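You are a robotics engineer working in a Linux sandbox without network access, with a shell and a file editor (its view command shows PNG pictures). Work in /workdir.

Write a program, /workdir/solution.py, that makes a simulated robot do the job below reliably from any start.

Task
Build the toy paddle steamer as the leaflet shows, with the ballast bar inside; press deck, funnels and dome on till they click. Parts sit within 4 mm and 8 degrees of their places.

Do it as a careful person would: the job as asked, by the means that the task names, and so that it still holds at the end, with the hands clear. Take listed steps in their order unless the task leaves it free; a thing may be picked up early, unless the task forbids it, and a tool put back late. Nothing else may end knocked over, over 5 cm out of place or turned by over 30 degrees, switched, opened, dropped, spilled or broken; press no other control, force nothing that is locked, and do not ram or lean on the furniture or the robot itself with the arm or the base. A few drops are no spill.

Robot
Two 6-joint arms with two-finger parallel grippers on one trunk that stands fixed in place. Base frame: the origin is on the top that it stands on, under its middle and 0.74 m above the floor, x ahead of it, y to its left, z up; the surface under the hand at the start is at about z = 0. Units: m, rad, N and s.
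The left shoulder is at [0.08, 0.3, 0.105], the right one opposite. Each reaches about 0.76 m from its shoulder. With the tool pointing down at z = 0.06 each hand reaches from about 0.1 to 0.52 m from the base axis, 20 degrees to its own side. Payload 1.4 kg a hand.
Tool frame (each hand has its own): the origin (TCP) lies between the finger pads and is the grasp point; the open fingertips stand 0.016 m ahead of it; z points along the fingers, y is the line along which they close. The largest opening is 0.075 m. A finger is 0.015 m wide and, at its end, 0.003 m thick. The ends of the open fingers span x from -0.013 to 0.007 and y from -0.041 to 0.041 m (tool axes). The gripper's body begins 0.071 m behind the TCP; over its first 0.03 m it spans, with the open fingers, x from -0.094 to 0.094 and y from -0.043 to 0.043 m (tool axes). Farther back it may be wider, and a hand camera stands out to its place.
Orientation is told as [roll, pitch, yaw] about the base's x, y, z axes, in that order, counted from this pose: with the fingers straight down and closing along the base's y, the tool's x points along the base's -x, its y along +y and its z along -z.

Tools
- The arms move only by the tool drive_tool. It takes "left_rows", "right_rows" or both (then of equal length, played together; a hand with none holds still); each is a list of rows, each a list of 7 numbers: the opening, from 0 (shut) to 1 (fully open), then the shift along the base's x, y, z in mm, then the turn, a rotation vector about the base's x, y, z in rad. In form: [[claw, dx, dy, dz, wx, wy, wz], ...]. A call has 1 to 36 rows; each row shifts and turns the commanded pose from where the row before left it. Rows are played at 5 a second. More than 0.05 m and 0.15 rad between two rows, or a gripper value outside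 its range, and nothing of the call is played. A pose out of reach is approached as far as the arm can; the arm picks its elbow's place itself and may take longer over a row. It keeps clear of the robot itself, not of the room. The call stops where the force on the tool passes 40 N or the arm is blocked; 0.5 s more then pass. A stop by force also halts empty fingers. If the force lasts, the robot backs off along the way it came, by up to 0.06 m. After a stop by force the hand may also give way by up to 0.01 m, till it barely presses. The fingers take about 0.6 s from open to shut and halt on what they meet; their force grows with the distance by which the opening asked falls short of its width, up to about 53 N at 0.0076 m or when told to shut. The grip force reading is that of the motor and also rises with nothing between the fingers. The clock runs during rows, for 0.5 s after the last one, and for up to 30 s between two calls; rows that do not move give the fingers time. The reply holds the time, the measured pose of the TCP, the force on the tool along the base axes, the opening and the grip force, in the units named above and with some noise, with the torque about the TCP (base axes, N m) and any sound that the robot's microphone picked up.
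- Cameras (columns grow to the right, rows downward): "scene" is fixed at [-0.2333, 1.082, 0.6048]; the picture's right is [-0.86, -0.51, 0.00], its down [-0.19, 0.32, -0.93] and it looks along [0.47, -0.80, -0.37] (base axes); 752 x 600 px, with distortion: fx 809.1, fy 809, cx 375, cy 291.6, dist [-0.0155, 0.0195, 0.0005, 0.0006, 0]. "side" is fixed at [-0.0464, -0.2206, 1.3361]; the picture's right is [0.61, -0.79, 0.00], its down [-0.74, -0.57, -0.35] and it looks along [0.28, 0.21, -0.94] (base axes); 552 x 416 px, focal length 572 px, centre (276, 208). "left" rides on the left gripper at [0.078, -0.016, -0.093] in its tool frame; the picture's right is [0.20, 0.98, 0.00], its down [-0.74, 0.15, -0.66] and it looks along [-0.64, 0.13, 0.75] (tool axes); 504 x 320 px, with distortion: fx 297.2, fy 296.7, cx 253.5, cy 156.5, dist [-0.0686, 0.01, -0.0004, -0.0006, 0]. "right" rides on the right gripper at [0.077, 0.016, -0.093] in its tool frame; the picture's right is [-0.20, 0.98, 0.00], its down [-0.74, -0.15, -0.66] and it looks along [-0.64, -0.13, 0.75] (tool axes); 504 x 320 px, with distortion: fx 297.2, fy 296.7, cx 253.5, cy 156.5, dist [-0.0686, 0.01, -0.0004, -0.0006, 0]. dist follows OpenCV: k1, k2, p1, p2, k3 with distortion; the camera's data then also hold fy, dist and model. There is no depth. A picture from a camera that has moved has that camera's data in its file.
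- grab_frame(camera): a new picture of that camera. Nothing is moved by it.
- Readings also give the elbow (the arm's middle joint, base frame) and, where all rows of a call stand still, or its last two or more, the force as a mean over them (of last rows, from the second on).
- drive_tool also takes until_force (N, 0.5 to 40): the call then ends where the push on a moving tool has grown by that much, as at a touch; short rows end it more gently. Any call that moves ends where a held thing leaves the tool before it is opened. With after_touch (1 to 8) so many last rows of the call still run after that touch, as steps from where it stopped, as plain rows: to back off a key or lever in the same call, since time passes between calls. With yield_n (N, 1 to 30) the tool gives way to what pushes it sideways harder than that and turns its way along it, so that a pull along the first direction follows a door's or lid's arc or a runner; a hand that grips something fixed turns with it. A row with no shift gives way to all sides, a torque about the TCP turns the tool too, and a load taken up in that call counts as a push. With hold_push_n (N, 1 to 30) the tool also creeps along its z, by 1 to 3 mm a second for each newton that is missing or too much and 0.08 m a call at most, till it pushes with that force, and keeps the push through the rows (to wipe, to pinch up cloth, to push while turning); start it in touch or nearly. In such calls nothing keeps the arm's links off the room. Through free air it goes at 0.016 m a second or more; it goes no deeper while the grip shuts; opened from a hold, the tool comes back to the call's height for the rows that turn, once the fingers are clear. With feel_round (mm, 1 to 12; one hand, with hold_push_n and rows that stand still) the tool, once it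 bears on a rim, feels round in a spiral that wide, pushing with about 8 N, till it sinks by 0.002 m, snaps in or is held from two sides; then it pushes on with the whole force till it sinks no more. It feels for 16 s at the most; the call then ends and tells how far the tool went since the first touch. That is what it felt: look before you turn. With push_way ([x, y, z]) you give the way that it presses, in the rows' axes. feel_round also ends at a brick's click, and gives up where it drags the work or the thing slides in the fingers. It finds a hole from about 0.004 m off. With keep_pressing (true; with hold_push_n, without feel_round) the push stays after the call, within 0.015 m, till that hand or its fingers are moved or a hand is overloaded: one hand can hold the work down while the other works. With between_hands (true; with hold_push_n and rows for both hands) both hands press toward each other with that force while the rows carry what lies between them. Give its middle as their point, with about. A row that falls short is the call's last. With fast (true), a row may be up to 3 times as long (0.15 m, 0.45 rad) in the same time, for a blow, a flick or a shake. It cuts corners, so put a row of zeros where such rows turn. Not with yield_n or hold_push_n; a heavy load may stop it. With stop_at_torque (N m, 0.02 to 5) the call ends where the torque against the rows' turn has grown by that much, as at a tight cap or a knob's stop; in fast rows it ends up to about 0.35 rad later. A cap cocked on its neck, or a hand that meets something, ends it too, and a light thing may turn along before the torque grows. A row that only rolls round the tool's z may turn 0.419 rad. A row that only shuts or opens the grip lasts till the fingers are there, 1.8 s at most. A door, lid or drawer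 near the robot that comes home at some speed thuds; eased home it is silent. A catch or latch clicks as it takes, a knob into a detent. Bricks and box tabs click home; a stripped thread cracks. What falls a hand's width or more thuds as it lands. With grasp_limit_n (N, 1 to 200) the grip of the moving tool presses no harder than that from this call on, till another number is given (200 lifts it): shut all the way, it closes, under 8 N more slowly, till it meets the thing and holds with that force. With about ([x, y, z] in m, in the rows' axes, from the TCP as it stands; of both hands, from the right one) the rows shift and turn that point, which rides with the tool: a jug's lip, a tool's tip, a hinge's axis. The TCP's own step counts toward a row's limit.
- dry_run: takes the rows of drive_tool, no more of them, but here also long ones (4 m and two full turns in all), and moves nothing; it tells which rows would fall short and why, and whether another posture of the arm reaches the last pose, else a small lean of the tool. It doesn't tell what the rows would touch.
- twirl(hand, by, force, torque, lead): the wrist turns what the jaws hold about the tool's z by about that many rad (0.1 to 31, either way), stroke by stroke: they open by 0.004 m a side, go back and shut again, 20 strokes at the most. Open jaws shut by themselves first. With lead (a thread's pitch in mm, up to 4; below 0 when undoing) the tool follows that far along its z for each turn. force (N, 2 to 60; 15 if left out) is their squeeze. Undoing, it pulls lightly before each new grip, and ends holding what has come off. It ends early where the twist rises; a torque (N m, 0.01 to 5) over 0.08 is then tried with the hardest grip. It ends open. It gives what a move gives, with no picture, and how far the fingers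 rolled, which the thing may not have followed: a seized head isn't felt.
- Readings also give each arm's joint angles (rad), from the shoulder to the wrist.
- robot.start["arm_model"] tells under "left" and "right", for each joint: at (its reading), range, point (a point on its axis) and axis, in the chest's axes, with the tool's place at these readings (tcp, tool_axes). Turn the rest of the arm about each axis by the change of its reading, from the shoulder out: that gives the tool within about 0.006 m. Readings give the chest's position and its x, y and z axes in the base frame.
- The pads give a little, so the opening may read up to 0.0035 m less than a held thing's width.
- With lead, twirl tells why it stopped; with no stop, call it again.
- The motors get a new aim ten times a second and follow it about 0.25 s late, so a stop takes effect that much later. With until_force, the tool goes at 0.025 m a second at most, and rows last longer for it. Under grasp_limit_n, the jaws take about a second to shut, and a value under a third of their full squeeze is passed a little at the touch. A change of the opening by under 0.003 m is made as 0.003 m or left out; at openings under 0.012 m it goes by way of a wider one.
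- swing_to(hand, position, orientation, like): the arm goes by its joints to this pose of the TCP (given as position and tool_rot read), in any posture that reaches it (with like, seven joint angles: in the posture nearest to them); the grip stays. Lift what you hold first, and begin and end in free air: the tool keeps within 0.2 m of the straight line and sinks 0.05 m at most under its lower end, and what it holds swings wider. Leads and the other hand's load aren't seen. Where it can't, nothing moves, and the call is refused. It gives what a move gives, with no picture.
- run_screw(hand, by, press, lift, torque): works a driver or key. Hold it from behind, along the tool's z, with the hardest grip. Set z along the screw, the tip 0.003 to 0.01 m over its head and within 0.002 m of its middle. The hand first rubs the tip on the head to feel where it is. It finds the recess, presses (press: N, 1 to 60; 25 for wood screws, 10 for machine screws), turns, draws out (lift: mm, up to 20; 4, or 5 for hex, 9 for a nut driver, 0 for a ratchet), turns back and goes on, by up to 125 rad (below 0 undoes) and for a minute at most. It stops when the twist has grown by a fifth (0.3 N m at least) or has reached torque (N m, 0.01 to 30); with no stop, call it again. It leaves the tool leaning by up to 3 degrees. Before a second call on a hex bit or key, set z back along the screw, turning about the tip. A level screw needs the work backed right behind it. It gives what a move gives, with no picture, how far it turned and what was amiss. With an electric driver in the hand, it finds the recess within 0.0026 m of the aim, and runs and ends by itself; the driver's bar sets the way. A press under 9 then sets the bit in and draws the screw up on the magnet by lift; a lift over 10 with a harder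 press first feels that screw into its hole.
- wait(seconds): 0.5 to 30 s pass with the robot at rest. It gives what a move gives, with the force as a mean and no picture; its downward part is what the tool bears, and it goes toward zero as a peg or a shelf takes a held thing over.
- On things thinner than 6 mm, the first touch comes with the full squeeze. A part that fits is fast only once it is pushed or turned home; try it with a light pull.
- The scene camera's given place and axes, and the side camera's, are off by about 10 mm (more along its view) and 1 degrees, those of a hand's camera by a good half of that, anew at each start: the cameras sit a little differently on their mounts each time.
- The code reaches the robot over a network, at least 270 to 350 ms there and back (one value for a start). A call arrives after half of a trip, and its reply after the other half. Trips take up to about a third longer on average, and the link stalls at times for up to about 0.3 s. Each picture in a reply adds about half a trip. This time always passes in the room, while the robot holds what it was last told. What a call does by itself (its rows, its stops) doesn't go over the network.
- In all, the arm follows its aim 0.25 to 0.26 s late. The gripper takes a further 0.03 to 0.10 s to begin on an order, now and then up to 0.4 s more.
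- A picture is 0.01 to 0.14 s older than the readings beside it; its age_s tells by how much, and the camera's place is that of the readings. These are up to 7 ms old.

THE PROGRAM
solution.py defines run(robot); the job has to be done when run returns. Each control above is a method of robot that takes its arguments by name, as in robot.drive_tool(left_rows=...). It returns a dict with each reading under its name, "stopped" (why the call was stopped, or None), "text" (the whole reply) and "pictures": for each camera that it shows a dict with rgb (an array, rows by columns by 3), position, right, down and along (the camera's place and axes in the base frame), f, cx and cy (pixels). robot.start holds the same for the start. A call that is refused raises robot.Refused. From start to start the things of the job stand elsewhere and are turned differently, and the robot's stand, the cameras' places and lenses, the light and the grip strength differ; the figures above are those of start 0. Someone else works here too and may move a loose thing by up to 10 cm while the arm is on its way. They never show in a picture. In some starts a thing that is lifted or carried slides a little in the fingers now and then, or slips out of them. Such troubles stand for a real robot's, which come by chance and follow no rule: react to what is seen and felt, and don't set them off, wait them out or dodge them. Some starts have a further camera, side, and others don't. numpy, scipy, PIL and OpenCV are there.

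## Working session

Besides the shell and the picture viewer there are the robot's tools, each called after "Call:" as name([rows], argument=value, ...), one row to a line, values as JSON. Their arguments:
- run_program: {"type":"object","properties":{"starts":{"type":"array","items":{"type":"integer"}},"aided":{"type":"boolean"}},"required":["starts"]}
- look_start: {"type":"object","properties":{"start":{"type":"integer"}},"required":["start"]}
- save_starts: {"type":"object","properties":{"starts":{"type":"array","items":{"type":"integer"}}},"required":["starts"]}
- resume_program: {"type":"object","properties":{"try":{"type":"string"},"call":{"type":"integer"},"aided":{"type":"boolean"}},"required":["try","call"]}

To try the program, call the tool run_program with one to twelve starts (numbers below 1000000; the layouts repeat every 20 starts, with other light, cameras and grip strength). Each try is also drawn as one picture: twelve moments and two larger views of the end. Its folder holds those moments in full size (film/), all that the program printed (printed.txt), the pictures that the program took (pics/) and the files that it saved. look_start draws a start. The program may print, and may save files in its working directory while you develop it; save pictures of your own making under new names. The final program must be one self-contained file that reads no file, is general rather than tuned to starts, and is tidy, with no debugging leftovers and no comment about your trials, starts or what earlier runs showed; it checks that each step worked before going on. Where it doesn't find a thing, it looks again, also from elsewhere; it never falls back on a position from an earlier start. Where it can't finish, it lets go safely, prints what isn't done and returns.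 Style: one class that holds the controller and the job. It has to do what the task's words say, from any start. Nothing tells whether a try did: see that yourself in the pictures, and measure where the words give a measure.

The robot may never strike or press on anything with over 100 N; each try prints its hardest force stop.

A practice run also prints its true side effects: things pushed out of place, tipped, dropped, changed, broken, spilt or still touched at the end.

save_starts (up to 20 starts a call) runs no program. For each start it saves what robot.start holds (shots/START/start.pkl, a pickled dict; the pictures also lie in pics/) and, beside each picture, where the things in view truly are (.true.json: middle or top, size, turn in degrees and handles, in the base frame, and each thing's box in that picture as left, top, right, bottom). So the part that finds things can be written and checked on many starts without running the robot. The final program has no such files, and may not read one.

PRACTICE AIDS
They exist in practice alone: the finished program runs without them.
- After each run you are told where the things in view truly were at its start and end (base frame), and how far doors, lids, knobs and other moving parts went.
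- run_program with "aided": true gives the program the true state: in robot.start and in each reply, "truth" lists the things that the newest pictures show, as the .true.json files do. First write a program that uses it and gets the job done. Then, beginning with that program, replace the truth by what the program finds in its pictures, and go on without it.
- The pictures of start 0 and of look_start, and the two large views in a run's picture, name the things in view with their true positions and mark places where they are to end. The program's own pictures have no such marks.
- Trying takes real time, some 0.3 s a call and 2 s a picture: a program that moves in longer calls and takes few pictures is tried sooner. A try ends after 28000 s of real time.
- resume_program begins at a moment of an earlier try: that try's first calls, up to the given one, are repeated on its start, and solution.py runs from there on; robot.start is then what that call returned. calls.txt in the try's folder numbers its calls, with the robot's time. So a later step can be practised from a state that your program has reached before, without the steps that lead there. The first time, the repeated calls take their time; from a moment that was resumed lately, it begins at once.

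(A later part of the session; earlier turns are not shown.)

```bash
cd /workdir && wc -l src/* && cat src/a_geo.py src/c_kit.py
```

```text
  231 src/a_geo.py
  113 src/b_parts.py
  165 src/c_kit.py
  394 src/d_vision.py
  171 src/e_filter.py
  226 src/f_find.py
  137 src/g_move.py
   76 src/h_plan.py
  185 src/i_job.py
 1698 total
"""Builds the toy paddle steamer with two arms and their hand cameras.

Every part is known by a small solid model.  The models are matched to the pictures of the
hand cameras, and one Kalman filter holds both the poses of the parts and the errors of the
arms' readings.  For each part a planner picks the hand and the grasp, with a stop on the work
board if the part has to be turned over or round.  The part is lined up over its place by sight,
lowered into it, pressed if it has to click, and looked at again before the next one is taken.
"""
from contextlib import suppress
from functools import lru_cache
from itertools import product
from types import SimpleNamespace as Record

import cv2
import numpy as np
from scipy.linalg import block_diag
from scipy.spatial import ConvexHull, cKDTree
from scipy.spatial.transform import Rotation

X, Y, Z = 0, 1, 2
MM = 0.001
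HALF, QUARTER = np.pi, np.pi / 2
DOWN = np.array([0, 0, -1.0])


# ---------------------------------------------------------------------------------------------
# Rigid motions: 4 x 4 matrices, singly or in stacks
# ---------------------------------------------------------------------------------------------

def norm(v):
    return np.linalg.norm(v, axis=-1)


def unit(v):
    return v / (norm(v)[..., None] + 1e-12)


def turn(axis, angle):
    angle = np.asarray(angle, float)
    pose = np.zeros(angle.shape + (4, 4)) + np.eye(4)
    i, j = (axis + 1) % 3, (axis + 2) % 3
    pose[..., i, i] = pose[..., j, j] = np.cos(angle)
    pose[..., j, i] = np.sin(angle)
    pose[..., i, j] = -np.sin(angle)
    return pose


def shift(offset):
    offset = np.asarray(offset, float)
    pose = np.zeros(offset.shape[:-1] + (4, 4)) + np.eye(4)
    pose[..., :3, 3] = offset
    return pose


def lifted(pose, height):
    return shift(np.multiply.outer(height, [0, 0, 1])) @ pose


def inverse(pose):
    return np.linalg.inv(pose)


def apply(pose, points):
    return points @ np.swapaxes(pose[..., :3, :3], -1, -2) + pose[..., None, :3, 3]


def point_of(pose, point):
    return pose[..., :3, :3] @ point + pose[..., :3, 3]


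def motion(vector):
    """The pose for a shift and a rotation vector, given as six numbers."""
    vector = np.array(vector, float)
    pose = shift(vector[..., :3])
    pose[..., :3, :3] = Rotation.from_rotvec(vector[..., 3:]).as_matrix()
    return pose


def vector_of(pose):
    """The six numbers of a pose; undoes motion."""
    turned = Rotation.from_matrix(pose[..., :3, :3]).as_rotvec()
    return np.concatenate([pose[..., :3, 3], turned], axis=-1)


def swing(start, end):
    """The smallest rotation that takes one direction to another."""
    axis = np.cross(start, end)
    angle = np.arctan2(norm(axis), np.dot(start, end))
    if norm(axis) < 1e-9:
        axis = np.cross(start, np.eye(3)[np.argmin(np.abs(start))])
    return motion(np.r_[0, 0, 0, unit(axis) * angle])


def spread(frame, deviations):
    """The covariance of a pose whose six deviations are given in a frame fixed to it."""
    axes = frame[:3, :3]
    carry = np.block([[axes, np.cross(frame[:3, 3], axes.T).T], [np.zeros((3, 3)), axes]])
    return carry @ np.diag(np.square(deviations)) @ carry.T


# ---------------------------------------------------------------------------------------------
# The arms
# ---------------------------------------------------------------------------------------------

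SIDES = {"left": 1, "right": -1}
JOINT_LOW = np.array([-2.583, -1.535, 0.035, -1.535, 0.035, -2.059])
JOINT_HIGH = np.array([3.019, 2.059, 3.054, 1.535, 3.106, 2.059])
STIFFNESS = np.array([80, 80, 80, 10, 10, 10.0])          # N m / rad
FRICTION = np.array([8, 20, 15, 13, 15, 14]) * 0.001      # rad by which a joint trails its command
PARKED = np.array([-0.6, -0.2, 1.5, 1.35, 1.57, 0.0])
LOOKOUTS = np.array([[-0.13, -0.13, 1.63, 1.48, 2.2, -1.85], [0.92, -0.34, 1.89, 1.43, 2.42, -1.81],
                     [0.14, -0.42, 1.94, 1.15, 0.84, 1.73], [-0.39, -0.37, 1.84, 1.3, 0.93, 1.95],
                     [-0.66, -0.09, 1.57, 1.39, 0.93, 1.77]])
FULL_OPENING = 0.075
FINGERS_DOWN = turn(Y, HALF)
PAD = np.array([-0.5, 0, 7.5]) * MM                       # the middle of the pads in the tool frame
TIP = np.array([-0.5, 0, 14.3]) * MM


def forward(side, q):
    """The pose of the tool for joint angles."""
    q = np.moveaxis(q, -1, 0)
    return (shift([0.06, 0.3 * side, 0.105]) @ turn(Z, -side * q[0]) @ shift([0.02, 0, 0])
            @ turn(Y, q[1]) @ shift([0, 0, 0.264]) @ turn(Y, q[2]) @ shift([-0.06, 0, 0.245])
            @ turn(Y, q[3]) @ shift([0, 0, 0.0748]) @ turn(X, -side * (q[4] - QUARTER))
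            @ turn(Z, -side * q[5]) @ shift([0.044, 0, 0.1655]))


def backward(side, tool):
    """The joint angles for a pose of the tool; the elbow is left straight where it is too far."""
    wrist = point_of(tool, [-0.044, 0, -0.1655]) - [0.06, 0.3 * side, 0.105]
    heading = np.arctan2(wrist[..., 1], wrist[..., 0])
    hand = turn(Z, -heading) @ tool
    pitch = np.arctan2(hand[..., 0, 2], hand[..., 2, 2]) % (2 * np.pi)
    lean = -np.arcsin(np.clip(hand[..., 1, 2], -1, 1))
    roll = np.arctan2(hand[..., 1, 0], hand[..., 1, 1])
    out = norm(wrist[..., :2]) - 0.02 - 0.0748 * np.sin(pitch)
    up = wrist[..., 2] - 0.0748 * np.cos(pitch)
    upper, fore = 0.264, np.hypot(0.245, 0.06)
    bend = np.arccos(np.clip((out**2 + up**2 - upper**2 - fore**2) / (2 * upper * fore), -1, 1))
    shoulder = np.arctan2(out, up) - np.arctan2(fore * np.sin(bend), upper + fore * np.cos(bend))
    elbow = bend + np.arctan2(0.06, 0.245)
    return np.stack([-side * heading, shoulder, elbow, pitch - shoulder - elbow,
                     QUARTER - side * lean, -side * roll], axis=-1)


def joint_room(q):
    """How far the tightest joint is from the end of the range that is put to use."""
    low = np.maximum(JOINT_LOW, [-1.7, -1.0, 0.45, -1.0, 0.5, -9])
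    high = np.minimum(JOINT_HIGH, [1.35, 1.7, 2.9, 9, 2.64, 9])
    return np.minimum(q - low, high - q).min(axis=-1)


def tool_jacobian(side, q):
    """How the tool centre point moves with each joint (3 x 6)."""
    moved = forward(side, q + 1e-5 * np.eye(6))[:, :3, 3]
    return (moved - forward(side, q)[:3, 3]).T / 1e-5


def posture(side, tool):
    """Joint angles for a pose; where the wrist cannot turn so far, the position comes first."""
    q = backward(side, tool)
    for _ in range(6):
        q = q.clip(JOINT_LOW + 0.025, JOINT_HIGH - 0.025)
        miss = tool[:3, 3] - forward(side, q)[:3, 3]
        if norm(miss) < 0.00005:
            break
        slopes = tool_jacobian(side, q)[:, :3]
        q[:3] += np.linalg.solve(slopes.T @ slopes + 0.0005 * np.eye(3), slopes.T @ miss)
    return q.clip(JOINT_LOW, JOINT_HIGH)


def dipped(side, q, depth):
    """The posture in which the shoulder alone has lowered the tool by that much."""
    return q + np.eye(6)[1] * depth / -tool_jacobian(side, q)[2, 1]


def apart(side, one, other, points, scale):
    """How far, at most, points that ride with the tool are apart in two postures."""
    return norm((apply(forward(side, one), points) - apply(forward(side, other), points)) / scale).max(axis=-1)


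def steps_between(poses):
    """The shifts and turns, in the base axes, that lead from each pose to the next."""
    steps = vector_of(poses[1:] @ inverse(poses[:-1]))
    steps[:, :3] = np.diff(poses[:, :3, 3], axis=0)
    return steps


def straight(start, end, stride):
    """Poses along a straight line, at most `stride` apart and closer together near its end."""
    whole = steps_between(np.array([start, end]))[0]
    length = max(norm(whole[:3]), 0.2 * norm(whole[3:]), 1e-6)
    left = [0.0]
    while left[-1] < length:
        left.append(left[-1] + min(stride, 0.0015 + left[-1]))
    poses = motion(np.outer(1 - np.array(left[-2::-1]) / left[-1], whole))
    return shift(start[:3, 3]) @ poses @ shift(-start[:3, 3]) @ start


def read_tool(reply, hand):
    pose = shift(reply[hand + "_position"])
    pose[:3, :3] = Rotation.from_euler("xyz", reply[hand + "_tool_rot"]).as_matrix()
    return pose @ FINGERS_DOWN


def read_camera(picture):
    pose = shift(picture["position"])
    axes = np.c_[picture["right"], picture["down"], picture["along"]]
    pose[:3, :3] = Rotation.from_matrix(axes).as_matrix()
    return pose


@lru_cache(maxsize=64)
def hand_balls(opening):
    """Balls that cover the hand, in the tool frame: centres and radii, with a safety margin."""
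    balls = []
    for z, thickness, margin, count in [(12.2, 2.7, 0, 4), (8.5, 3.4, 0, 4), (4, 4.2, 0, 5),
                                        (-2, 5.3, 0, 5), (-9, 6.6, 0.5, 5), (-18, 9.4, 1, 5),
                                        (-30, 14.4, 1.5, 5), (-45, 20.6, 2, 4), (-62, 27, 2, 4)]:
        radius = thickness / 2
        rear = -6.8 - 0.89 * (13.5 - z)
        for x in np.linspace(rear + radius, 5.9 - radius, count):
            y = opening / 2 / MM + radius + margin
            balls += [(x, side * y, z, radius + margin) for side in (1, -1)]
    balls += [(x, y, -88, 24) for x in (-76, -44, -12) for y in (-25, 0, 25)]
    balls += [(-44, 0, -125, 42), (-44, 0, -195, 65), (78, 0, -100, 36), (35, 0, -115, 20)]
    balls = np.array(balls) * MM
    return balls[:, :3], balls[:, 3]


# ---------------------------------------------------------------------------------------------
# The kit: what each part looks like, how it may lie, where it is gripped and where it belongs
# ---------------------------------------------------------------------------------------------

UPRIGHT, UPSIDE_DOWN = np.eye(4), turn(X, HALF)
ON_SIDE, ON_OTHER_SIDE = turn(X, QUARTER), turn(X, -QUARTER)
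ROUND = turn(Z, np.arange(24) * np.pi / 12)
ROUND_EITHER_WAY = np.vstack([ROUND, ROUND @ UPSIDE_DOWN])
BOARD_TOP = 0.009
BOARD_HALF = np.array([0.15, 0.36])


def grip(centre, width, closing=UPRIGHT, short=0.0, cost=0.0):
    """The jaws close along the y axis of `closing`, with the pads `short` mm before `centre`."""
    return Record(frame=shift(np.multiply(centre, MM)) @ closing, width=width * MM,
                  short=short * MM, cost=cost)


def item(name, shape, rests=(UPRIGHT,), usual=1, twins=(UPRIGHT,), grips=(), carrier=None,
         seat=(0, 0, 0), depth=0.0, leans=(0, 0), clicks=False, stand=None):
    """One thing of the job.

    rests: the ways it can lie, of which the first `usual` are looked for first
    twins: the turns that leave it looking the same
    carrier, seat, depth: the part that takes it, its place there, and how far it sinks into it
    leans: for a tight fit with no chamfer, how far it is tilted along and across the boat to enter
    stand: the holder in which it is handed out
    """
    return Record(name=name, shape=shape, rests=np.array(rests), usual=usual, twins=np.array(twins),
                  grips=grips, carrier=carrier, seat=shift(np.multiply(seat, MM)), depth=depth * MM,
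                  leans=np.array(leans), clicks=clicks, stand=stand, grasps=None)


def grasps_of(part):
    """All the ways to hold a part: poses of the tool in its frame, with widths and costs."""
    own = cKDTree(part.shape.points)
    ways = (turn(Y, np.arange(36) * HALF / 18)[:, None] @ turn(Z, [0, HALF])).reshape(-1, 4, 4)
    found = []
    for hold in part.grips:
        centres, radii = hand_balls(hold.width + 0.002)
        for short, cost in [(0, 0), (0.0025, 0.15), (0.005, 0.8)]:
            tools = hold.frame @ ways @ shift(-PAD - [0, 0, hold.short + short])
            free = (own.query(apply(tools, centres))[0] > radii).all(axis=1)
            found += [(tool, hold.width, hold.cost + cost) for tool in tools[free]]
    tools, widths, costs = map(np.array, zip(*found))
    return Record(tools=tools, widths=widths, costs=costs)


def backed_off(part, tool):
    """A grasp drawn back along the fingers till their tips are well clear of the part."""
    return tool @ shift([0, 0, apply(inverse(tool), part.shape.corners)[:, 2].min() - TIP[2] - 0.015])


def way_in(part, signs):
    """Poses in its carrier's frame that lead a part into the mouth of its place.

    A leaning part starts with its low corner well inside the mouth.  First along the boat and
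    then across it, it slides till that corner meets the wall, and is set straight against it.
    """
    mouth = lifted(part.seat, part.depth)
    corners = apply(mouth, part.shape.corners)
    foot = corners[corners[:, 2] < corners[:, 2].min() + MM]
    toward = np.r_[signs * (part.leans > 0), 0]
    pivot = foot[np.argmax(foot @ toward)]

    def posed(slides, leaning):
        along, across = signs * part.leans * leaning
        return (shift(pivot + toward * [*slides, 0] * MM) @ turn(Y, along) @ turn(X, -across)
                @ shift(-pivot) @ mouth)

    return np.array([posed((-2.5, -2.5), (1, 1)), posed((4, -2.5), (1, 1)), posed((4, -2.5), (0, 1)),
                     posed((1, 4), (0, 1)), posed((0, 4), (0, 0)), mouth])


def leaflet_steps():
    """The loose parts in the order in which the leaflet puts them on."""
    along_x, along_z = turn(Z, QUARTER), ON_SIDE
    any_face = [UPRIGHT, UPSIDE_DOWN, ON_SIDE, ON_OTHER_SIDE]

    ballast = item(
        "ballast bar", solid((STEEL, box(29.8, 9.8, 7.8))), [UPRIGHT, ON_SIDE], 2,
        twins=[UPRIGHT] + [turn(axis, HALF) for axis in (X, Y, Z)],
        grips=[grip((0, 0, 0), 20, short=1), grip((0, 0, 0), 60, along_x, cost=0.5),
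               grip((0, 0, 0), 16, along_z)],
        carrier="hull", seat=(0, 0, 13.8), depth=6.6, leans=(0.08, 0.17))

    wheel = item(
        "paddle wheel",
        solid((YELLOW, rod(24, 23, 26)), (YELLOW, rod(24, -26, -23)), (YELLOW, rod(4, -39.7, 39.7)),
              (BULK, rod(21, -23, 23))),
        [ON_SIDE, turn(X, 0.6)], twins=ROUND_EITHER_WAY,
        grips=[grip((0, 0, 0), 52, along_z, short=17), grip((0, 0, 24), 48, cost=1)],
        carrier="hull", seat=(-124.1, 0, 33.5), depth=13.2,
        stand=solid(*[(WOOD, box(15, (side * 28.5, side * 37), (0, 31))) for side in (1, -1)]))
    wheel.seat = wheel.seat @ ON_SIDE

    deck = item(
        "deck",
        solid((WOOD, box(86, 29, (0, 11))), (BLACK, peg(5.7, 11, 31.2, -69.2)),
              (WHITE, peg(3.9, 11, 60.7, -34)), (WHITE, peg(3.9, 11, 60.7, 6)),
              (WHITE, peg(3.9, 11, 23.3, 74.2))), any_face,
        grips=[grip((6, 0, 40), 7.8, closing) for closing in ROUND[:12:2]]
        + [grip((0, 0, 5.5), 58, short=2.5, cost=1)],
        carrier="hull", seat=(0, 0, 27), depth=10, leans=(0.03, 0.07), clicks=True)

    lifebuoy = item(
        "lifebuoy", ring_solid(ORANGE, 11.6, 5.1), twins=ROUND_EITHER_WAY,
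        grips=[grip((0, 0, 0), 33.4, short=0.7)], carrier="deck", seat=(-69.2, 0, 16.1), depth=18)

    barrel = item(
        "barrel",
        solid((GREEN, rod(10, 0, 26)), (BLACK, rod(10.2, 5.3, 7.1)), (BLACK, rod(10.2, 18.8, 20.6)),
              (HOLE, rod(4.4, -0.05, 5))), [UPRIGHT, ON_SIDE, UPSIDE_DOWN], 2, ROUND,
        grips=[grip((0, 0, 14), 20.4), grip((0, 0, 20), 20.4, cost=0.3)],
        carrier="deck", seat=(74.2, 0, 11), depth=12.5)

    cabin = item(
        "cabin",
        solid((WHITE, box(52, 23, (0, 27.8))), *[(HOLE, rod(4.3, -0.05, 27.85, x)) for x in (-39, 1)],
              *[(BLACK, box((x - 6.4, x + 6.4), 23.2, (7.8, 19.6))) for x in range(-38, 39, 19)]),
        [UPRIGHT, ON_SIDE, ON_OTHER_SIDE],
        grips=[grip((0, 0, 14), 46), grip((0, 0, 14), 28, along_z)]
        + [grip((x, 0, 14), 46, cost=0.7) for x in (-25, 25)],
        carrier="deck", seat=(5, 0, 11), depth=50)

    roof = item(
        "roof",
        solid((BLUE, box(55, 26, (0, 9))), *[(HOLE, rod(4.25, -0.05, 9.05, x)) for x in (-39, 1)],
              (BLUE, np.vstack([box((29.1, 42.9), 6.9, (9, 19.3)), box((30.6, 41.4), 5.4, (20.8,))]))),
        any_face[:2],
        grips=[grip((0, 0, 4.5), 52)] + [grip((x, 0, 4.5), 52, cost=0.7) for x in (-25, 25)],
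        carrier="deck", seat=(5, 0, 39), depth=22, stand=solid((WOOD, box(48, 18, (0, 9.5)))))

    funnel = solid((BLACK, rod(10.9, 0, 43.8)), (YELLOW, rod(11.05, 26.8, 36)),
                   (HOLE, rod(4.2, -0.05, 5)))
    funnels = [item(name, funnel, [ON_SIDE, UPRIGHT, UPSIDE_DOWN], 1, ROUND,
                    grips=[grip((0, 0, 24), 22), grip((0, 0, 33), 22, cost=0.2)],
                    carrier="deck", seat=(x, 0, 48), depth=13, clicks=True)
               for name, x in [("rear funnel", -34), ("front funnel", 6)]]

    wheelhouse = item(
        "wheelhouse",
        solid((WHITE, box(15.9, 15.9, (0, 29.8))), (WHITE, peg(3.9, 29.8, 37.8)),
              (BLACK, box(11, 16.1, (17.3, 26.1))), (BLACK, box(16.1, 11, (17.3, 26.1))),
              (HOLE, box(7.5, 7.5, (-0.05, 5)))), [UPRIGHT, ON_SIDE, UPSIDE_DOWN], twins=ROUND[::6],
        grips=[grip((0, 0, 16), 32)], carrier="roof", seat=(36, 0, 9), depth=12)

    dome = item(
        "dome",
        solid((RED, lathe([(18.9, 0), (18.9, 8.2), (13.5, 13), (7, 16.1), (1, 18.3)])),
              (HOLE, rod(4.3, -0.05, 5))), any_face[:2], twins=ROUND,
        grips=[grip((0, 0, 5), 38, short=0.8)],
        carrier="wheelhouse", seat=(0, 0, 30), depth=8, clicks=True)

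    mast = item(
        "mast",
        solid((BLUE, rod(3.7, 0, 52.6)), (BLUE, rod(7.7, 52.6, 65.6)),
              (YELLOW, lathe([(6, 65.6), (6, 75.1), (3, 79.8)]))),
        [UPRIGHT, turn(X, QUARTER - 0.075)], twins=ROUND,
        grips=[grip((0, 0, 59), 15.4)], carrier="hull", seat=(118, 0, 37.7), depth=18, leans=(0.2, 0),
        stand=solid((WOOD, rod(10, 0, 15.4))))

    return [ballast, wheel, deck, lifebuoy, barrel, cabin, roof, *funnels, wheelhouse, dome, mast]
```

```bash
cd /workdir && cat src/e_filter.py src/g_move.py
```

```text
# ---------------------------------------------------------------------------------------------
# The controller and the job
# ---------------------------------------------------------------------------------------------

# Standard deviations in m and rad, for the six numbers of a pose or for the six joints.
JOINT_OFFSET = np.array([15, 15, 20, 60, 30, 40]) * 0.001
JOINT_PLAY = np.array([3, 1.5, 1.5, 3, 3, 3]) * 0.001
BACKLASH = np.array([2.2, 0.8, 0.5, 1, 0.7, 0.5]) * 0.001
FOOT_OFFSET = np.array([15, 6, 7, 10, 18, 1]) * 0.001
CAMERA_OFFSET = np.array([3.5, 3.5, 8, 9, 9, 9]) * 0.001
MODEL_ERROR = np.array([0.15, 0.15, 0.15, 1.5, 1.5, 1.5]) * 0.001
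FINGER_ERROR = np.array([0.25, 0.15, 0.25, 6, 6, 6]) * 0.001
VIEW_ERROR = np.array([2.5, 2.5, 1.5, 6, 6, 6]) * 0.001
LYING_FLAT = np.array([4, 4, 0.2, 3, 3, 120]) * 0.001
LYING_ANYHOW = np.array([4, 4, 4, 220, 220, 120]) * 0.001
NUDGED = np.array([7, 7, 0.1, 1, 1, 100]) * 0.001
FIRST_VIEW_ERROR = np.array([12, 12, 15, 60, 60, 10]) * 0.001
IN_HAND = np.array([0.8, 0.3, 0.8, 12, 25, 12]) * 0.001
SLID = np.array([4, 0.1, 4, 20, 200, 20]) * 0.001
RELEASED = np.array([1.5, 1.5, 2, 40, 40, 40]) * 0.001

GRIP_FORCE = 30         # N
JAW_PLAY = 0.01         # by how much the open fingers are wider than the part
STOP_COST = 4.0         # what the planner charges for putting a part down on the way
IN_SIGHT = 0.52         # share of its outline that has to be found for a thing to count as seen


class SteamerBuilder:
    """Keeps track of the arms and the parts, moves the arms and builds the steamer."""

    def __init__(self, robot):
        self.robot = robot
        self.state, self.covariance = np.zeros(0), np.zeros((0, 0))
        self.arms = [self.new_arm(hand) for hand in SIDES]
        self.board = item("work board", solid((GREY, box(*BOARD_HALF / MM, (0, BOARD_TOP / MM)))))
        self.hull = item("hull", hull_solid())
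        self.parts = leaflet_steps()
        self.things = [self.hull, *self.parts, self.board]
        named = {thing.name: thing for thing in self.things}
        for thing in self.things:
            thing.carrier = named.get(thing.carrier)
            thing.slot, thing.parent, thing.local = self.new_slot(np.zeros((6, 6))), None, None
        self.fixtures, self.keep_out = [], np.zeros((1, 3))
        self.read(robot.start)

    # -----------------------------------------------------------------------------------------
    # What is known: a tree of frames, each with six numbers in one Kalman filter
    # -----------------------------------------------------------------------------------------

    def new_slot(self, covariance):
        self.state = np.r_[self.state, np.zeros(6)]
        self.covariance = block_diag(self.covariance, covariance)
        return slice(len(self.state) - 6, len(self.state))

    def new_arm(self, hand):
        def frame(parent, local, covariance):
            return Record(parent=parent, local=local, slot=self.new_slot(covariance))

        side, tool = SIDES[hand], read_tool(self.robot.start, hand)
        arm = frame(None, np.eye(4), spread(shift([0.06, 0.3 * side, 0.105]), FOOT_OFFSET))
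        arm.hand, arm.side, arm.command, arm.claw = hand, side, backward(side, tool), 1.0
        arm.offset, arm.play, arm.backlash = [self.new_slot(np.diag(deviations**2))
                                              for deviations in (JOINT_OFFSET, JOINT_PLAY, BACKLASH)]
        mount = inverse(tool) @ read_camera(self.robot.start["pictures"][hand])
        arm.camera = frame(arm, mount, np.diag(CAMERA_OFFSET**2))
        arm.fingers = frame(arm, np.eye(4), np.diag(FINGER_ERROR**2))
        arm.looked_from, arm.grey = arm.command, np.ones(3)
        arm.lag, arm.in_step, arm.load = np.array([FRICTION, FRICTION]), True, None
        return arm

    def read(self, reply):
        for arm in self.arms:
            arm.q = backward(arm.side, read_tool(reply, arm.hand))
            arm.opening, arm.force = reply[arm.hand + "_width"], np.array(reply[arm.hand + "_force"])
        self.heard = str(reply.get("heard", ""))

    def joint_errors(self, arm, state):
        """How far the joints truly are from their readings."""
        pulled = np.clip((arm.command - arm.q) / FRICTION, -1, 1)
        return (state[..., arm.offset] + state[..., arm.play]
                - pulled * (BACKLASH + state[..., arm.backlash]))

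    def pose_of(self, frame, state=None):
        """The true pose of a thing, a camera or an arm's tool, as well as it is known."""
        if frame is None:
            return np.eye(4)
        state = self.state if state is None else state
        pose = self.pose_of(frame.parent, state) @ frame.local @ motion(state[..., frame.slot])
        if hasattr(frame, "hand"):
            pose = pose @ forward(frame.side, frame.q + self.joint_errors(frame, state))
        return pose

    def relative(self, one, other, state=None):
        return inverse(self.pose_of(one, state)) @ self.pose_of(other, state)

    def between(self, one, other):
        """The pose of one frame in another, and how it changes with the filter's state."""
        count = len(self.state)
        states = self.state + 1e-5 * np.eye(count + 1, count, -1)
        poses = self.relative(one, other, states)
        return poses[0], vector_of(inverse(poses[0]) @ poses[1:]).T / 1e-5

    def put(self, thing, parent, pose, deviations, axes=None):
        """Starts afresh with a thing: it is at about this pose, and goes with that parent."""
        thing.parent, thing.local = parent, inverse(self.pose_of(parent)) @ pose
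        self.state[thing.slot] = self.covariance[thing.slot] = self.covariance[:, thing.slot] = 0
        self.unsettle(thing, deviations, axes)

    def unsettle(self, thing, deviations, axes=None):
        """Allows for a thing having moved by about so much."""
        self.covariance[thing.slot, thing.slot] += leeway(thing, self.pose_of(thing), deviations, axes)

    def known(self):
        return [thing for thing in self.things if thing.local is not None]

    def scene(self, view, without=None):
        """The solids in a view with their poses in the camera's frame."""
        to_camera = inverse(view.camera)
        solids = [(thing.shape, to_camera @ self.pose_of(thing))
                  for thing in self.known() if thing is not without and thing is not self.board]
        solids += [(shape, to_camera @ self.pose_of(self.board) @ pose) for shape, pose in self.fixtures]
        return solids if without is view.arm.fingers else solids + [view.fingers]

    def track(self, view, thing, moved=None, axes=None):
        """Matches a thing in the newest view and learns from it; tells whether it is there.

        Gives None if too little of it can be seen.  If it is not where it should be, it is
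        looked for as far off as `moved` allows.
        """
        camera = view.arm.camera
        expected, slopes = self.between(camera, thing)
        others, noise = self.scene(view, thing), np.diag(MODEL_ERROR**2)
        doubt = slopes @ self.covariance @ slopes.T + noise
        fit = match(view, thing.shape, expected, doubt, others)
        if fit is None:
            return None
        if moved is not None and merit(fit) < 0.7:
            wider = doubt + leeway(thing, self.pose_of(thing), moved, axes)
            other = match(view, thing.shape, expected, wider, others)
            if other and merit(other) > max(merit(fit) + 0.1, IN_SIGHT):
                self.unsettle(thing, moved, axes)
                fit = other
        thing.fit = fit
        if merit(fit) < IN_SIGHT:
            return False
        before = self.state.copy()
        for _ in range(2):
            expected, slopes = self.between(camera, thing)
            shared = self.covariance @ slopes.T
            doubt = slopes @ shared + noise
            change = vector_of(inverse(expected) @ fit.pose) + slopes @ (self.state - before)
            self.state = before + shared @ np.linalg.solve(doubt, change)
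        self.covariance -= learned(shared, doubt, fit)
        view.camera = self.pose_of(camera)
        return True

    def new_view(self, arm, picture):
        """Makes a picture ready for matching; the joints' play has changed on the way here."""
        kept = 0.95 * np.exp(-norm(arm.q - arm.looked_from) / 0.6)
        arm.looked_from = arm.q
        self.state[arm.play] *= kept
        self.covariance[arm.play] *= kept
        self.covariance[:, arm.play] *= kept
        self.covariance[arm.play, arm.play] += (1 - kept**2) * np.diag(JOINT_PLAY**2)
        arm.fingers.shape = finger_solid(round(arm.opening, 4))
        view = prepare(picture, arm.grey)
        view.arm, view.camera = arm, self.pose_of(arm.camera)
        view.error = VIEW_ERROR * max(view.camera[2, 3], 0.15) / 0.25
        view.fingers = arm.fingers.shape, inverse(view.camera) @ self.pose_of(arm)
        return view

    # -----------------------------------------------------------------------------------------
    # Moving the arms
    # -----------------------------------------------------------------------------------------

    def tool_at(self, arm, q):
        """Where the tool truly is at such readings of the joints."""
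        return motion(self.state[arm.slot]) @ forward(arm.side, q + self.joint_errors(arm, self.state))

    def readings_for(self, arm, tool):
        """What the joints read when the tool truly is at that pose, in their range or not."""
        foot = motion(self.state[arm.slot])
        return backward(arm.side, inverse(foot) @ tool) - self.joint_errors(arm, self.state)

    def posture_for(self, arm, tool):
        return posture(arm.side, forward(arm.side, self.readings_for(arm, tool)))

    def drive(self, arm, commands, pace=1.0, rest=1, **options):
        """Plays the rows that lead the arm's command through the given joint angles."""
        path = [arm.command]
        for goal in np.clip(commands, JOINT_LOW, JOINT_HIGH):
            steps = 6 * steps_between(forward(arm.side, np.linspace(path[-1], goal, 7)))
            count = max(norm(steps[:, :3]).max() / 0.045, norm(steps[:, 3:]).max() / 0.14) / pace
            path += list(np.linspace(path[-1], goal, int(count) + 2)[1:])
        poses = forward(arm.side, np.array(path + path[-1:] * rest))
        poses[:, :3, 3] = poses[:, :3, 3].round(4)      # the robot counts in tenths of a millimetre
        rows = [[float(arm.claw), *(step[:3] / MM).tolist(), *step[3:].tolist()]
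                for step in steps_between(poses)]
        for first in range(0, len(rows), 36):
            reply = self.robot.drive_tool(**{arm.hand + "_rows": rows[first:first + 36]}, **options)
            self.read(reply)
            if reply["stopped"] or "out of reach" in reply["text"]:
                arm.command, arm.in_step = arm.q, False
                raise RuntimeError(f"the {arm.hand} arm stopped: {reply['stopped'] or 'out of reach'}")
        arm.command = path[-1]

    def fall_in_step(self, arm):
        """After a stop the commanded pose is not known; a swing on the spot sets it anew."""
        tool = forward(arm.side, arm.command)
        angles = Rotation.from_matrix((tool @ FINGERS_DOWN)[:3, :3]).as_euler("xyz")
        with suppress(self.robot.Refused):
            self.read(self.robot.swing_to(hand=arm.hand, position=tool[:3, 3].tolist(),
                                          orientation=angles.tolist()))
            arm.in_step = True

    def follow(self, arm, postures, **options):
        """Moves through postures, commanding each joint ahead by as much as friction holds it back."""
        at, lead, commands = arm.q, arm.command - arm.q, []
        for q in postures:
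            moving = np.abs(q - at) > 0.0006
            lead = np.where(moving, np.where(q > at, arm.lag[0], -arm.lag[1]), lead)
            at = np.where(moving, q, at)
            commands.append(at + lead.clip(-arm.lag[1], arm.lag[0]))
        self.drive(arm, commands, **options)

    def glide(self, arm, tool, stride=0.006):
        """Moves the tool to a pose in a straight line."""
        self.follow(arm, [self.posture_for(arm, pose) for pose in straight(self.pose_of(arm), tool, stride)])

    def line_up(self, arm, goal, points, tolerance):
        """Settles in a posture till no point that rides with the tool is off by the tolerance.

        A joint sticks and then jumps, so one that has missed takes a short run-up and tries again.
        """
        for leniency in (1, 1, 1.1, 1.3, 1.6):
            if apart(arm.side, arm.q, goal, points, tolerance) < leniency:
                return
            error = arm.q - goal
            blame = apart(arm.side, goal + np.diag(error), goal, points, tolerance)
            again = blame >= min(0.6, blame.max())
            run_up = np.sign(error) * np.maximum(np.abs(error), 0.006)
            left = np.r_[1, np.linspace(1, 0, int(np.abs(run_up).max() / 0.02) + 3)][:, None]**1.3
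            self.follow(arm, goal + np.where(again, left * run_up, error), rest=2)
            joints = (error > 0).astype(int), np.arange(6)
            lag = arm.lag[joints] + 0.5 * again * np.sign(error) * (arm.q - goal)
            arm.lag[joints] = lag.clip(0.3 * FRICTION, 2 * FRICTION)

    def set_opening(self, arm, width):
        arm.claw = min(width / FULL_OPENING, 1.0)
        self.drive(arm, [arm.command], grasp_limit_n=GRIP_FORCE)

    def surroundings(self, without=None):
        """A search tree of points on everything that a hand must not touch, but for the table."""
        solids = [(thing.shape, self.pose_of(thing))
                  for thing in self.known() if thing is not without and thing is not self.board]
        solids += [(shape, self.pose_of(self.board) @ pose) for shape, pose in self.fixtures]
        points = np.vstack([apply(pose, shape.points) for shape, pose in solids] + [self.keep_out])
        return cKDTree(points, balanced_tree=False, compact_nodes=False)

    def height_of(self, points):
        """How far points are above the board or the table."""
        return points[..., 2] - BOARD_TOP * (self.on_board(points) > -0.005)

    def clearance(self, arm, tools, surroundings):
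        """How near the hand and its load come to anything, for each pose of the tool."""
        centres, radii = hand_balls(round(max(arm.opening, arm.claw * FULL_OPENING), 3))
        if arm.load:
            load = apply(arm.hold, thinned(arm.load.shape.points, 0.008))
            centres, radii = np.vstack([centres, load]), np.r_[radii, np.full(len(load), 0.002)]
        placed = apply(tools, centres)
        near = surroundings.query(placed, eps=0.1, distance_upper_bound=0.1)[0]
        return (np.minimum(near, self.height_of(placed)) - radii).min(axis=-1)

    def route(self, arm, goal):
        """Postures that lead up as far as is needed to clear everything, and on across and down."""
        surroundings = self.surroundings(arm.load)
        ends = [self.pose_of(arm), self.tool_at(arm, goal)]
        routes = []
        for drawn_in, height in product((0, 0.5, 1), np.arange(0.03, 0.3, 0.025)):
            rises = [np.unique(np.linspace(0, max(height - end[2, 3], 0), 4)) for end in ends]
            up, down = [[self.posture_for(arm, tool) for tool in lifted(end, rise)]
                        for end, rise in zip(ends, rises)]
            tops = np.array([up[-1], down[-1]])
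            across = [tops[0], *(tops + drawn_in * (PARKED - tops) * [0, 1, 1, 1, 1, 0]), tops[1]]
            way = np.vstack([np.linspace(a, b, int(norm(b - a) / 0.05) + 1)
                             for a, b in zip(across, across[1:])] + [tops[1]])
            room = self.clearance(arm, self.tool_at(arm, way), surroundings).min()
            routes.append((room, up[1:], across[1:3] * bool(drawn_in) + down[::-1]))
            if room > 0.018:
                break
        return max(routes, key=lambda route: route[0])[1:]

    def travel(self, arm, goal, opening=None):
        """Goes to a posture by a free way, after the other arm has been parked."""
        for other in self.arms:
            if other is not arm and norm(other.q - PARKED) > 0.2 and goal is not PARKED:
                self.travel(other, PARKED)
        claw = arm.claw
        arm.claw = new_claw = claw if opening is None else opening / FULL_OPENING
        up, onward = self.route(arm, goal)
        if up and new_claw != claw:
            arm.claw = claw
            self.follow(arm, up, rest=0)
            up, arm.claw = [], new_claw
        self.follow(arm, up + onward, pace=0.7 if arm.load else 1.0, rest=2)
        if not arm.in_step:
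            self.fall_in_step(arm)
```

```bash
cd /workdir && cat src/h_plan.py src/i_job.py
```

```text
    # -----------------------------------------------------------------------------------------
    # Choosing the hand, the grasp and, if need be, a stop on the way
    # -----------------------------------------------------------------------------------------

    def awkwardness(self, arm, tools, widths, rise, surroundings):
        """A cost for poses of the tool that it also has to rise from; infinite where it can't."""
        cost = np.full(tools.shape[:-2], np.inf)
        able = tools[..., 2, 2] < -0.15
        room = np.minimum(*[joint_room(self.readings_for(arm, lifted(tools[able], height)))
                            for height in (0, rise)])
        able[able] = room > 0.03
        cost[able] = ramp(room[room > 0.03], 0.25, 0.03)**2 * 1.5
        sight = tools[..., 2, :3] @ arm.camera.local[:3, 2]
        cost += 1.5 * (1 + tools[..., 2, 2]) + 2 * ramp(sight, -0.7, 0.1)
        for width in np.unique(widths):
            some = able & (widths == width)
            centres, radii = hand_balls(min(width + JAW_PLAY, FULL_OPENING))
            placed = apply(tools[some], centres)
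            floor = (self.height_of(placed) - radii).min(axis=-1)
            fine = np.where(floor > 0, 3 * ramp(floor, 0.002, 0), np.inf)
            if surroundings:
                near = surroundings.query(placed[floor > 0], eps=0.05, distance_upper_bound=0.08)[0]
                fine[floor > 0] += np.interp((near - radii).min(axis=-1) / MM, [-3, 0, 3, 8], [30, 4, 1, 0],
                                             left=np.inf)
            cost[some] += fine
        return cost

    def grasp_costs(self, part, pose, rise, surroundings=None):
        """The cost of holding a part at a pose, for each arm, twin and grasp."""
        tools = (pose @ part.twins)[:, None] @ part.grasps.tools
        return np.array([self.awkwardness(arm, tools, part.grasps.widths, rise, surroundings)
                         for arm in self.arms]) + part.grasps.costs / 2

    def stops_for(self, part, surroundings):
        """Poses in which a part can be put down, at the freest spots of the board."""
        spots = apply(self.pose_of(self.board),
                      np.mgrid[-0.14:0.15:0.01, -0.35:0.36:0.01, BOARD_TOP:1].reshape(3, -1).T)
        room = np.minimum(surroundings.query(spots + [0, 0, 0.015])[0], self.on_board(spots) + 0.03)
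        lying = np.vstack([headings(part, rest, 12) @ resting(part.shape, rest) for rest in part.rests])
        points, stops = thinned(part.shape.points, 0.008), []
        for _ in range(5):
            spot = spots[room.argmax()]
            room[norm(spots - spot) < 0.1] = -1
            placed = apply(shift(spot) @ lying, points)
            free = surroundings.query(placed, distance_upper_bound=0.02)[0].min(axis=1) > 0.01
            stops += list(shift(spot) @ lying[free])
        return stops

    def plan(self, part):
        """The arm and grasp with which to take a part, and its next stop; None for its seat."""
        part.grasps = part.grasps or grasps_of(part)
        surroundings = self.surroundings(part)
        taking = self.grasp_costs(part, self.pose_of(part), 0.02, surroundings)
        seating = self.grasp_costs(part, self.seat_of(part), part.depth + 0.005, surroundings).min(axis=1)
        stop, onward = None, seating
        if (taking.min(axis=1) + seating).min() > STOP_COST:
            stops = self.stops_for(part, surroundings)
            costs = np.array([self.grasp_costs(part, pose, 0.02).min(axis=1) for pose in stops] + [seating])
            fees, checked = np.r_[np.full(len(stops), STOP_COST), 0][:, None, None], {len(stops)}
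            while True:
                ahead = seating[None]
                for _ in range(3):
                    ahead = costs + fees + (fees > 0) * (costs + ahead.min(axis=0)).min(axis=(1, 2), keepdims=True)
                best = (taking.min(axis=1) + ahead).min(axis=(1, 2)).argmin()
                if best in checked:
                    break
                checked.add(best)
                costs[best] = self.grasp_costs(part, stops[best], 0.02, surroundings).min(axis=1)
            stop, onward = (stops + [None])[best], ahead[best]
        total = taking + onward[:, None]
        if np.isinf(total.min()):
            raise RuntimeError(f"no hand can get at the {part.name}")
        arm, twin, grasp = np.unravel_index(total.argmin(), total.shape)
        return Record(arm=self.arms[arm], tool=part.twins[twin] @ part.grasps.tools[grasp],
                      width=part.grasps.widths[grasp], stop=stop, cost=total.min())

    # -----------------------------------------------------------------------------------------
    # Handling a part
    # -----------------------------------------------------------------------------------------

    def pick_up(self, part, plan):
        """Looks at a part from above and again between the open fingers, grips it and lifts it."""
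        arm, tips = plan.arm, PAD + np.outer([-0.5, 0.5], [0, plan.width, 0])
        clear = backed_off(part, plan.tool)
        self.travel(arm, self.posture_for(arm, self.pose_of(part) @ clear))
        self.look(arm)
        if not part.seen:
            raise RuntimeError(f"the {part.name} is not where it was")
        arm.claw = min((plan.width + JAW_PLAY) / FULL_OPENING, 1)
        self.glide(arm, self.pose_of(part) @ clear)
        self.glide(arm, self.pose_of(part) @ plan.tool @ shift([0, 0, -0.003]))
        self.look(arm)
        if part.seen is False:
            raise RuntimeError(f"the {part.name} is not between the fingers")
        tool = self.pose_of(part) @ plan.tool
        self.line_up(arm, self.posture_for(arm, tool), tips, 0.001)
        self.set_opening(arm, 0)
        if not -0.005 < arm.opening - plan.width < 0.002:
            self.set_opening(arm, max(arm.opening, plan.width) + JAW_PLAY)
            raise RuntimeError(f"the fingers did not close on the {part.name}")
        missed = vector_of(inverse(tool) @ self.pose_of(arm))
        arm.load, arm.hold = part, inverse(plan.tool @ motion(missed * [1, 0, 1, 0, 1, 0]))
        self.note_stand(part)
        self.put(part, arm, self.pose_of(arm) @ arm.hold, IN_HAND, tool)
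        self.glide(arm, lifted(self.pose_of(arm), 0.025), stride=0.003)

    def note_stand(self, part):
        """The holder that a part is taken from stays behind as an obstacle."""
        if part.stand:
            pose = self.pose_of(part) @ inverse(part.rests[0])
            place = shift([*pose[:2, 3], BOARD_TOP]) @ turn(Z, np.arctan2(-pose[0, 1], pose[1, 1]))
            self.fixtures.append((part.stand, inverse(self.pose_of(self.board)) @ place))
            part.stand = None

    def hover(self, arm, carrier, place):
        """Lines the load up by sight just above a place on a carrier.

        Only the shoulder is left to move for the last millimetres, which keeps the aim.
        """
        part, tolerance = arm.load, np.array([0.8, 0.8, 3]) * MM
        for leniency in (0, 1.2, 1.4, 1.7, 2.2, np.inf):
            self.look(arm)
            if part.seen is False:
                raise RuntimeError(f"the {part.name} has shifted in the fingers")
            hold = self.relative(arm, part)
            tool = self.pose_of(carrier) @ place @ inverse(hold)
            above, corners = dipped(arm.side, self.posture_for(arm, tool), -0.006), apply(hold, part.shape.corners)
            if apart(arm.side, arm.q, above, corners, tolerance) < leniency:
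                return
            self.line_up(arm, above, corners, tolerance)

    def lower(self, arm, way):
        """Dips the load into its place, and all the way down if it goes in; tells whether it did."""
        part = arm.load
        tools = self.pose_of(part.carrier) @ way @ self.relative(part, arm)
        postures = [arm.q]
        for tool, depth in zip(tools, (0.003, 0.003, 0.004, 0.004, 0.008, 0.009)):
            goal = dipped(arm.side, self.posture_for(arm, tool), depth)
            if len(postures) == 1:
                stuck = (arm.q - goal) * [1, 0, 1, 1, 1, 1]
            count = np.abs(goal + stuck - postures[-1]).max() / 0.02
            postures += list(np.linspace(postures[-1], goal + stuck, int(count) + 4)[1:])
        self.follow(arm, postures)
        for reach in (0.009, 0.014):
            sunk = tools[-1][2, 3] - self.pose_of(arm)[2, 3]
            if sunk > 0.0025 + 0.15 * reach:
                self.glide(arm, lifted(self.pose_of(arm), min(sunk - part.depth - 0.004, -0.001)), stride=0.0025)
                return True
            self.drive(arm, [dipped(arm.side, arm.command, 0.005)], pace=0.05)
        return False

    def carry(self, arm, carrier, ways):
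        """Takes the load to above the start of the way that suits the arm best, and gives that way."""
        part = arm.load
        ways = (ways[:, None] @ part.twins[:, None]).reshape(-1, *ways.shape[1:])
        tools = self.pose_of(carrier) @ ways[:, 0] @ inverse(arm.hold)
        widths = np.full(len(tools), round(arm.opening, 3))
        best = self.awkwardness(arm, tools, widths, 0.005, self.surroundings(part)).argmin()
        self.travel(arm, self.posture_for(arm, lifted(tools[best], 0.018)))
        return ways[best]

    def insert(self, arm):
        part = arm.load
        ways = np.array([way_in(part, np.array(signs)) for signs in product((1, -1), repeat=2)])
        way = self.carry(arm, part.carrier, ways)
        for _ in range(5):
            self.hover(arm, part.carrier, way[0])
            if self.lower(arm, way):
                return
            self.glide(arm, lifted(self.pose_of(arm), 0.012), stride=0.003)
        raise RuntimeError(f"the {part.name} does not go into its place")

    def set_down(self, arm, pose):
        self.hover(arm, None, self.carry(arm, None, pose[None, None])[0])
        drop = self.height_of(apply(self.pose_of(arm.load), arm.load.shape.corners)).min()
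        self.follow(arm, np.linspace(arm.q, dipped(arm.side, arm.q, drop + 0.004), 7))
        self.let_go(arm)

    def press(self, arm):
        """Pushes the load straight down, harder and harder, till it clicks; tells whether it did."""
        start, clicked = arm.command, False
        for push in range(10, 46, 5):
            lead = tool_jacobian(arm.side, arm.q).T @ (push * DOWN) / STIFFNESS
            self.drive(arm, [start + lead], pace=0.15, grasp_limit_n=200)
            clicked = "snap" in self.heard or "click" in self.heard
            if clicked or norm(arm.force) > 33:
                break
        self.drive(arm, [start], pace=0.3)
        return clicked

    def let_go(self, arm):
        part, pose = arm.load, self.pose_of(arm.load)
        clear = pose @ backed_off(part, self.relative(part, arm))
        self.drive(arm, [arm.q], pace=0.1)
        arm.load = None
        self.put(part, None, pose, LYING_ANYHOW)
        self.set_opening(arm, arm.opening + JAW_PLAY)
        self.glide(arm, clear, stride=0.004)

    # -----------------------------------------------------------------------------------------
    # The job
    # -----------------------------------------------------------------------------------------

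    def seat_of(self, part):
        return self.pose_of(part.carrier) @ part.seat

    def off_seat(self, part):
        """How far a part is from its place: a shift in its carrier's axes, and an angle."""
        pose = self.relative(part.carrier, part)
        offset = point_of(pose - part.seat, part.shape.centre)
        turns = inverse(part.seat) @ pose @ part.twins
        if is_round(part):
            return offset, np.arccos(min(turns[:, 2, 2].max(), 1))
        return offset, norm(vector_of(turns)[:, 3:]).min()

    def inspect(self, part, arm):
        """Looks at a part that was put on, from two sides; tells whether it sits in its place."""
        self.put(part, part.carrier, self.seat_of(part), RELEASED)
        views = [self.look(arm)]
        sightings = int(bool(part.seen))
        while sightings < 2 and len(views) < 4:
            self.view_from_side(part, [arm], views)
            sightings += bool(part.seen)
            if part.seen is False:
                self.put(part, part.carrier, self.seat_of(part), LYING_ANYHOW)
                sightings = int(bool(self.track(views[-1], part)))
        offset, angle = self.off_seat(part)
        if sightings < 2 or norm(offset) > 0.0025 or angle > 0.1:
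            self.put(part, None, self.pose_of(part), LYING_ANYHOW)
        return self.aboard(part)

    def mount(self, part):
        for _ in range(4):
            try:
                self.locate(part)
                plan = self.plan(part)
                self.pick_up(part, plan)
            except RuntimeError:
                continue
            if plan.stop is not None:
                self.set_down(plan.arm, plan.stop)
                continue
            self.insert(plan.arm)
            self.look(plan.arm)
            if part.clicks:
                self.press(plan.arm)
            self.let_go(plan.arm)
            if not self.inspect(part, plan.arm):
                self.put(part, part.carrier, self.pose_of(part), RELEASED)
            return

    def build(self):
        self.get_bearings()
        for part in self.parts:
            self.mount(part)
        for arm in self.arms:
            self.travel(arm, PARKED)


def run(robot):
    SteamerBuilder(robot).build()
```

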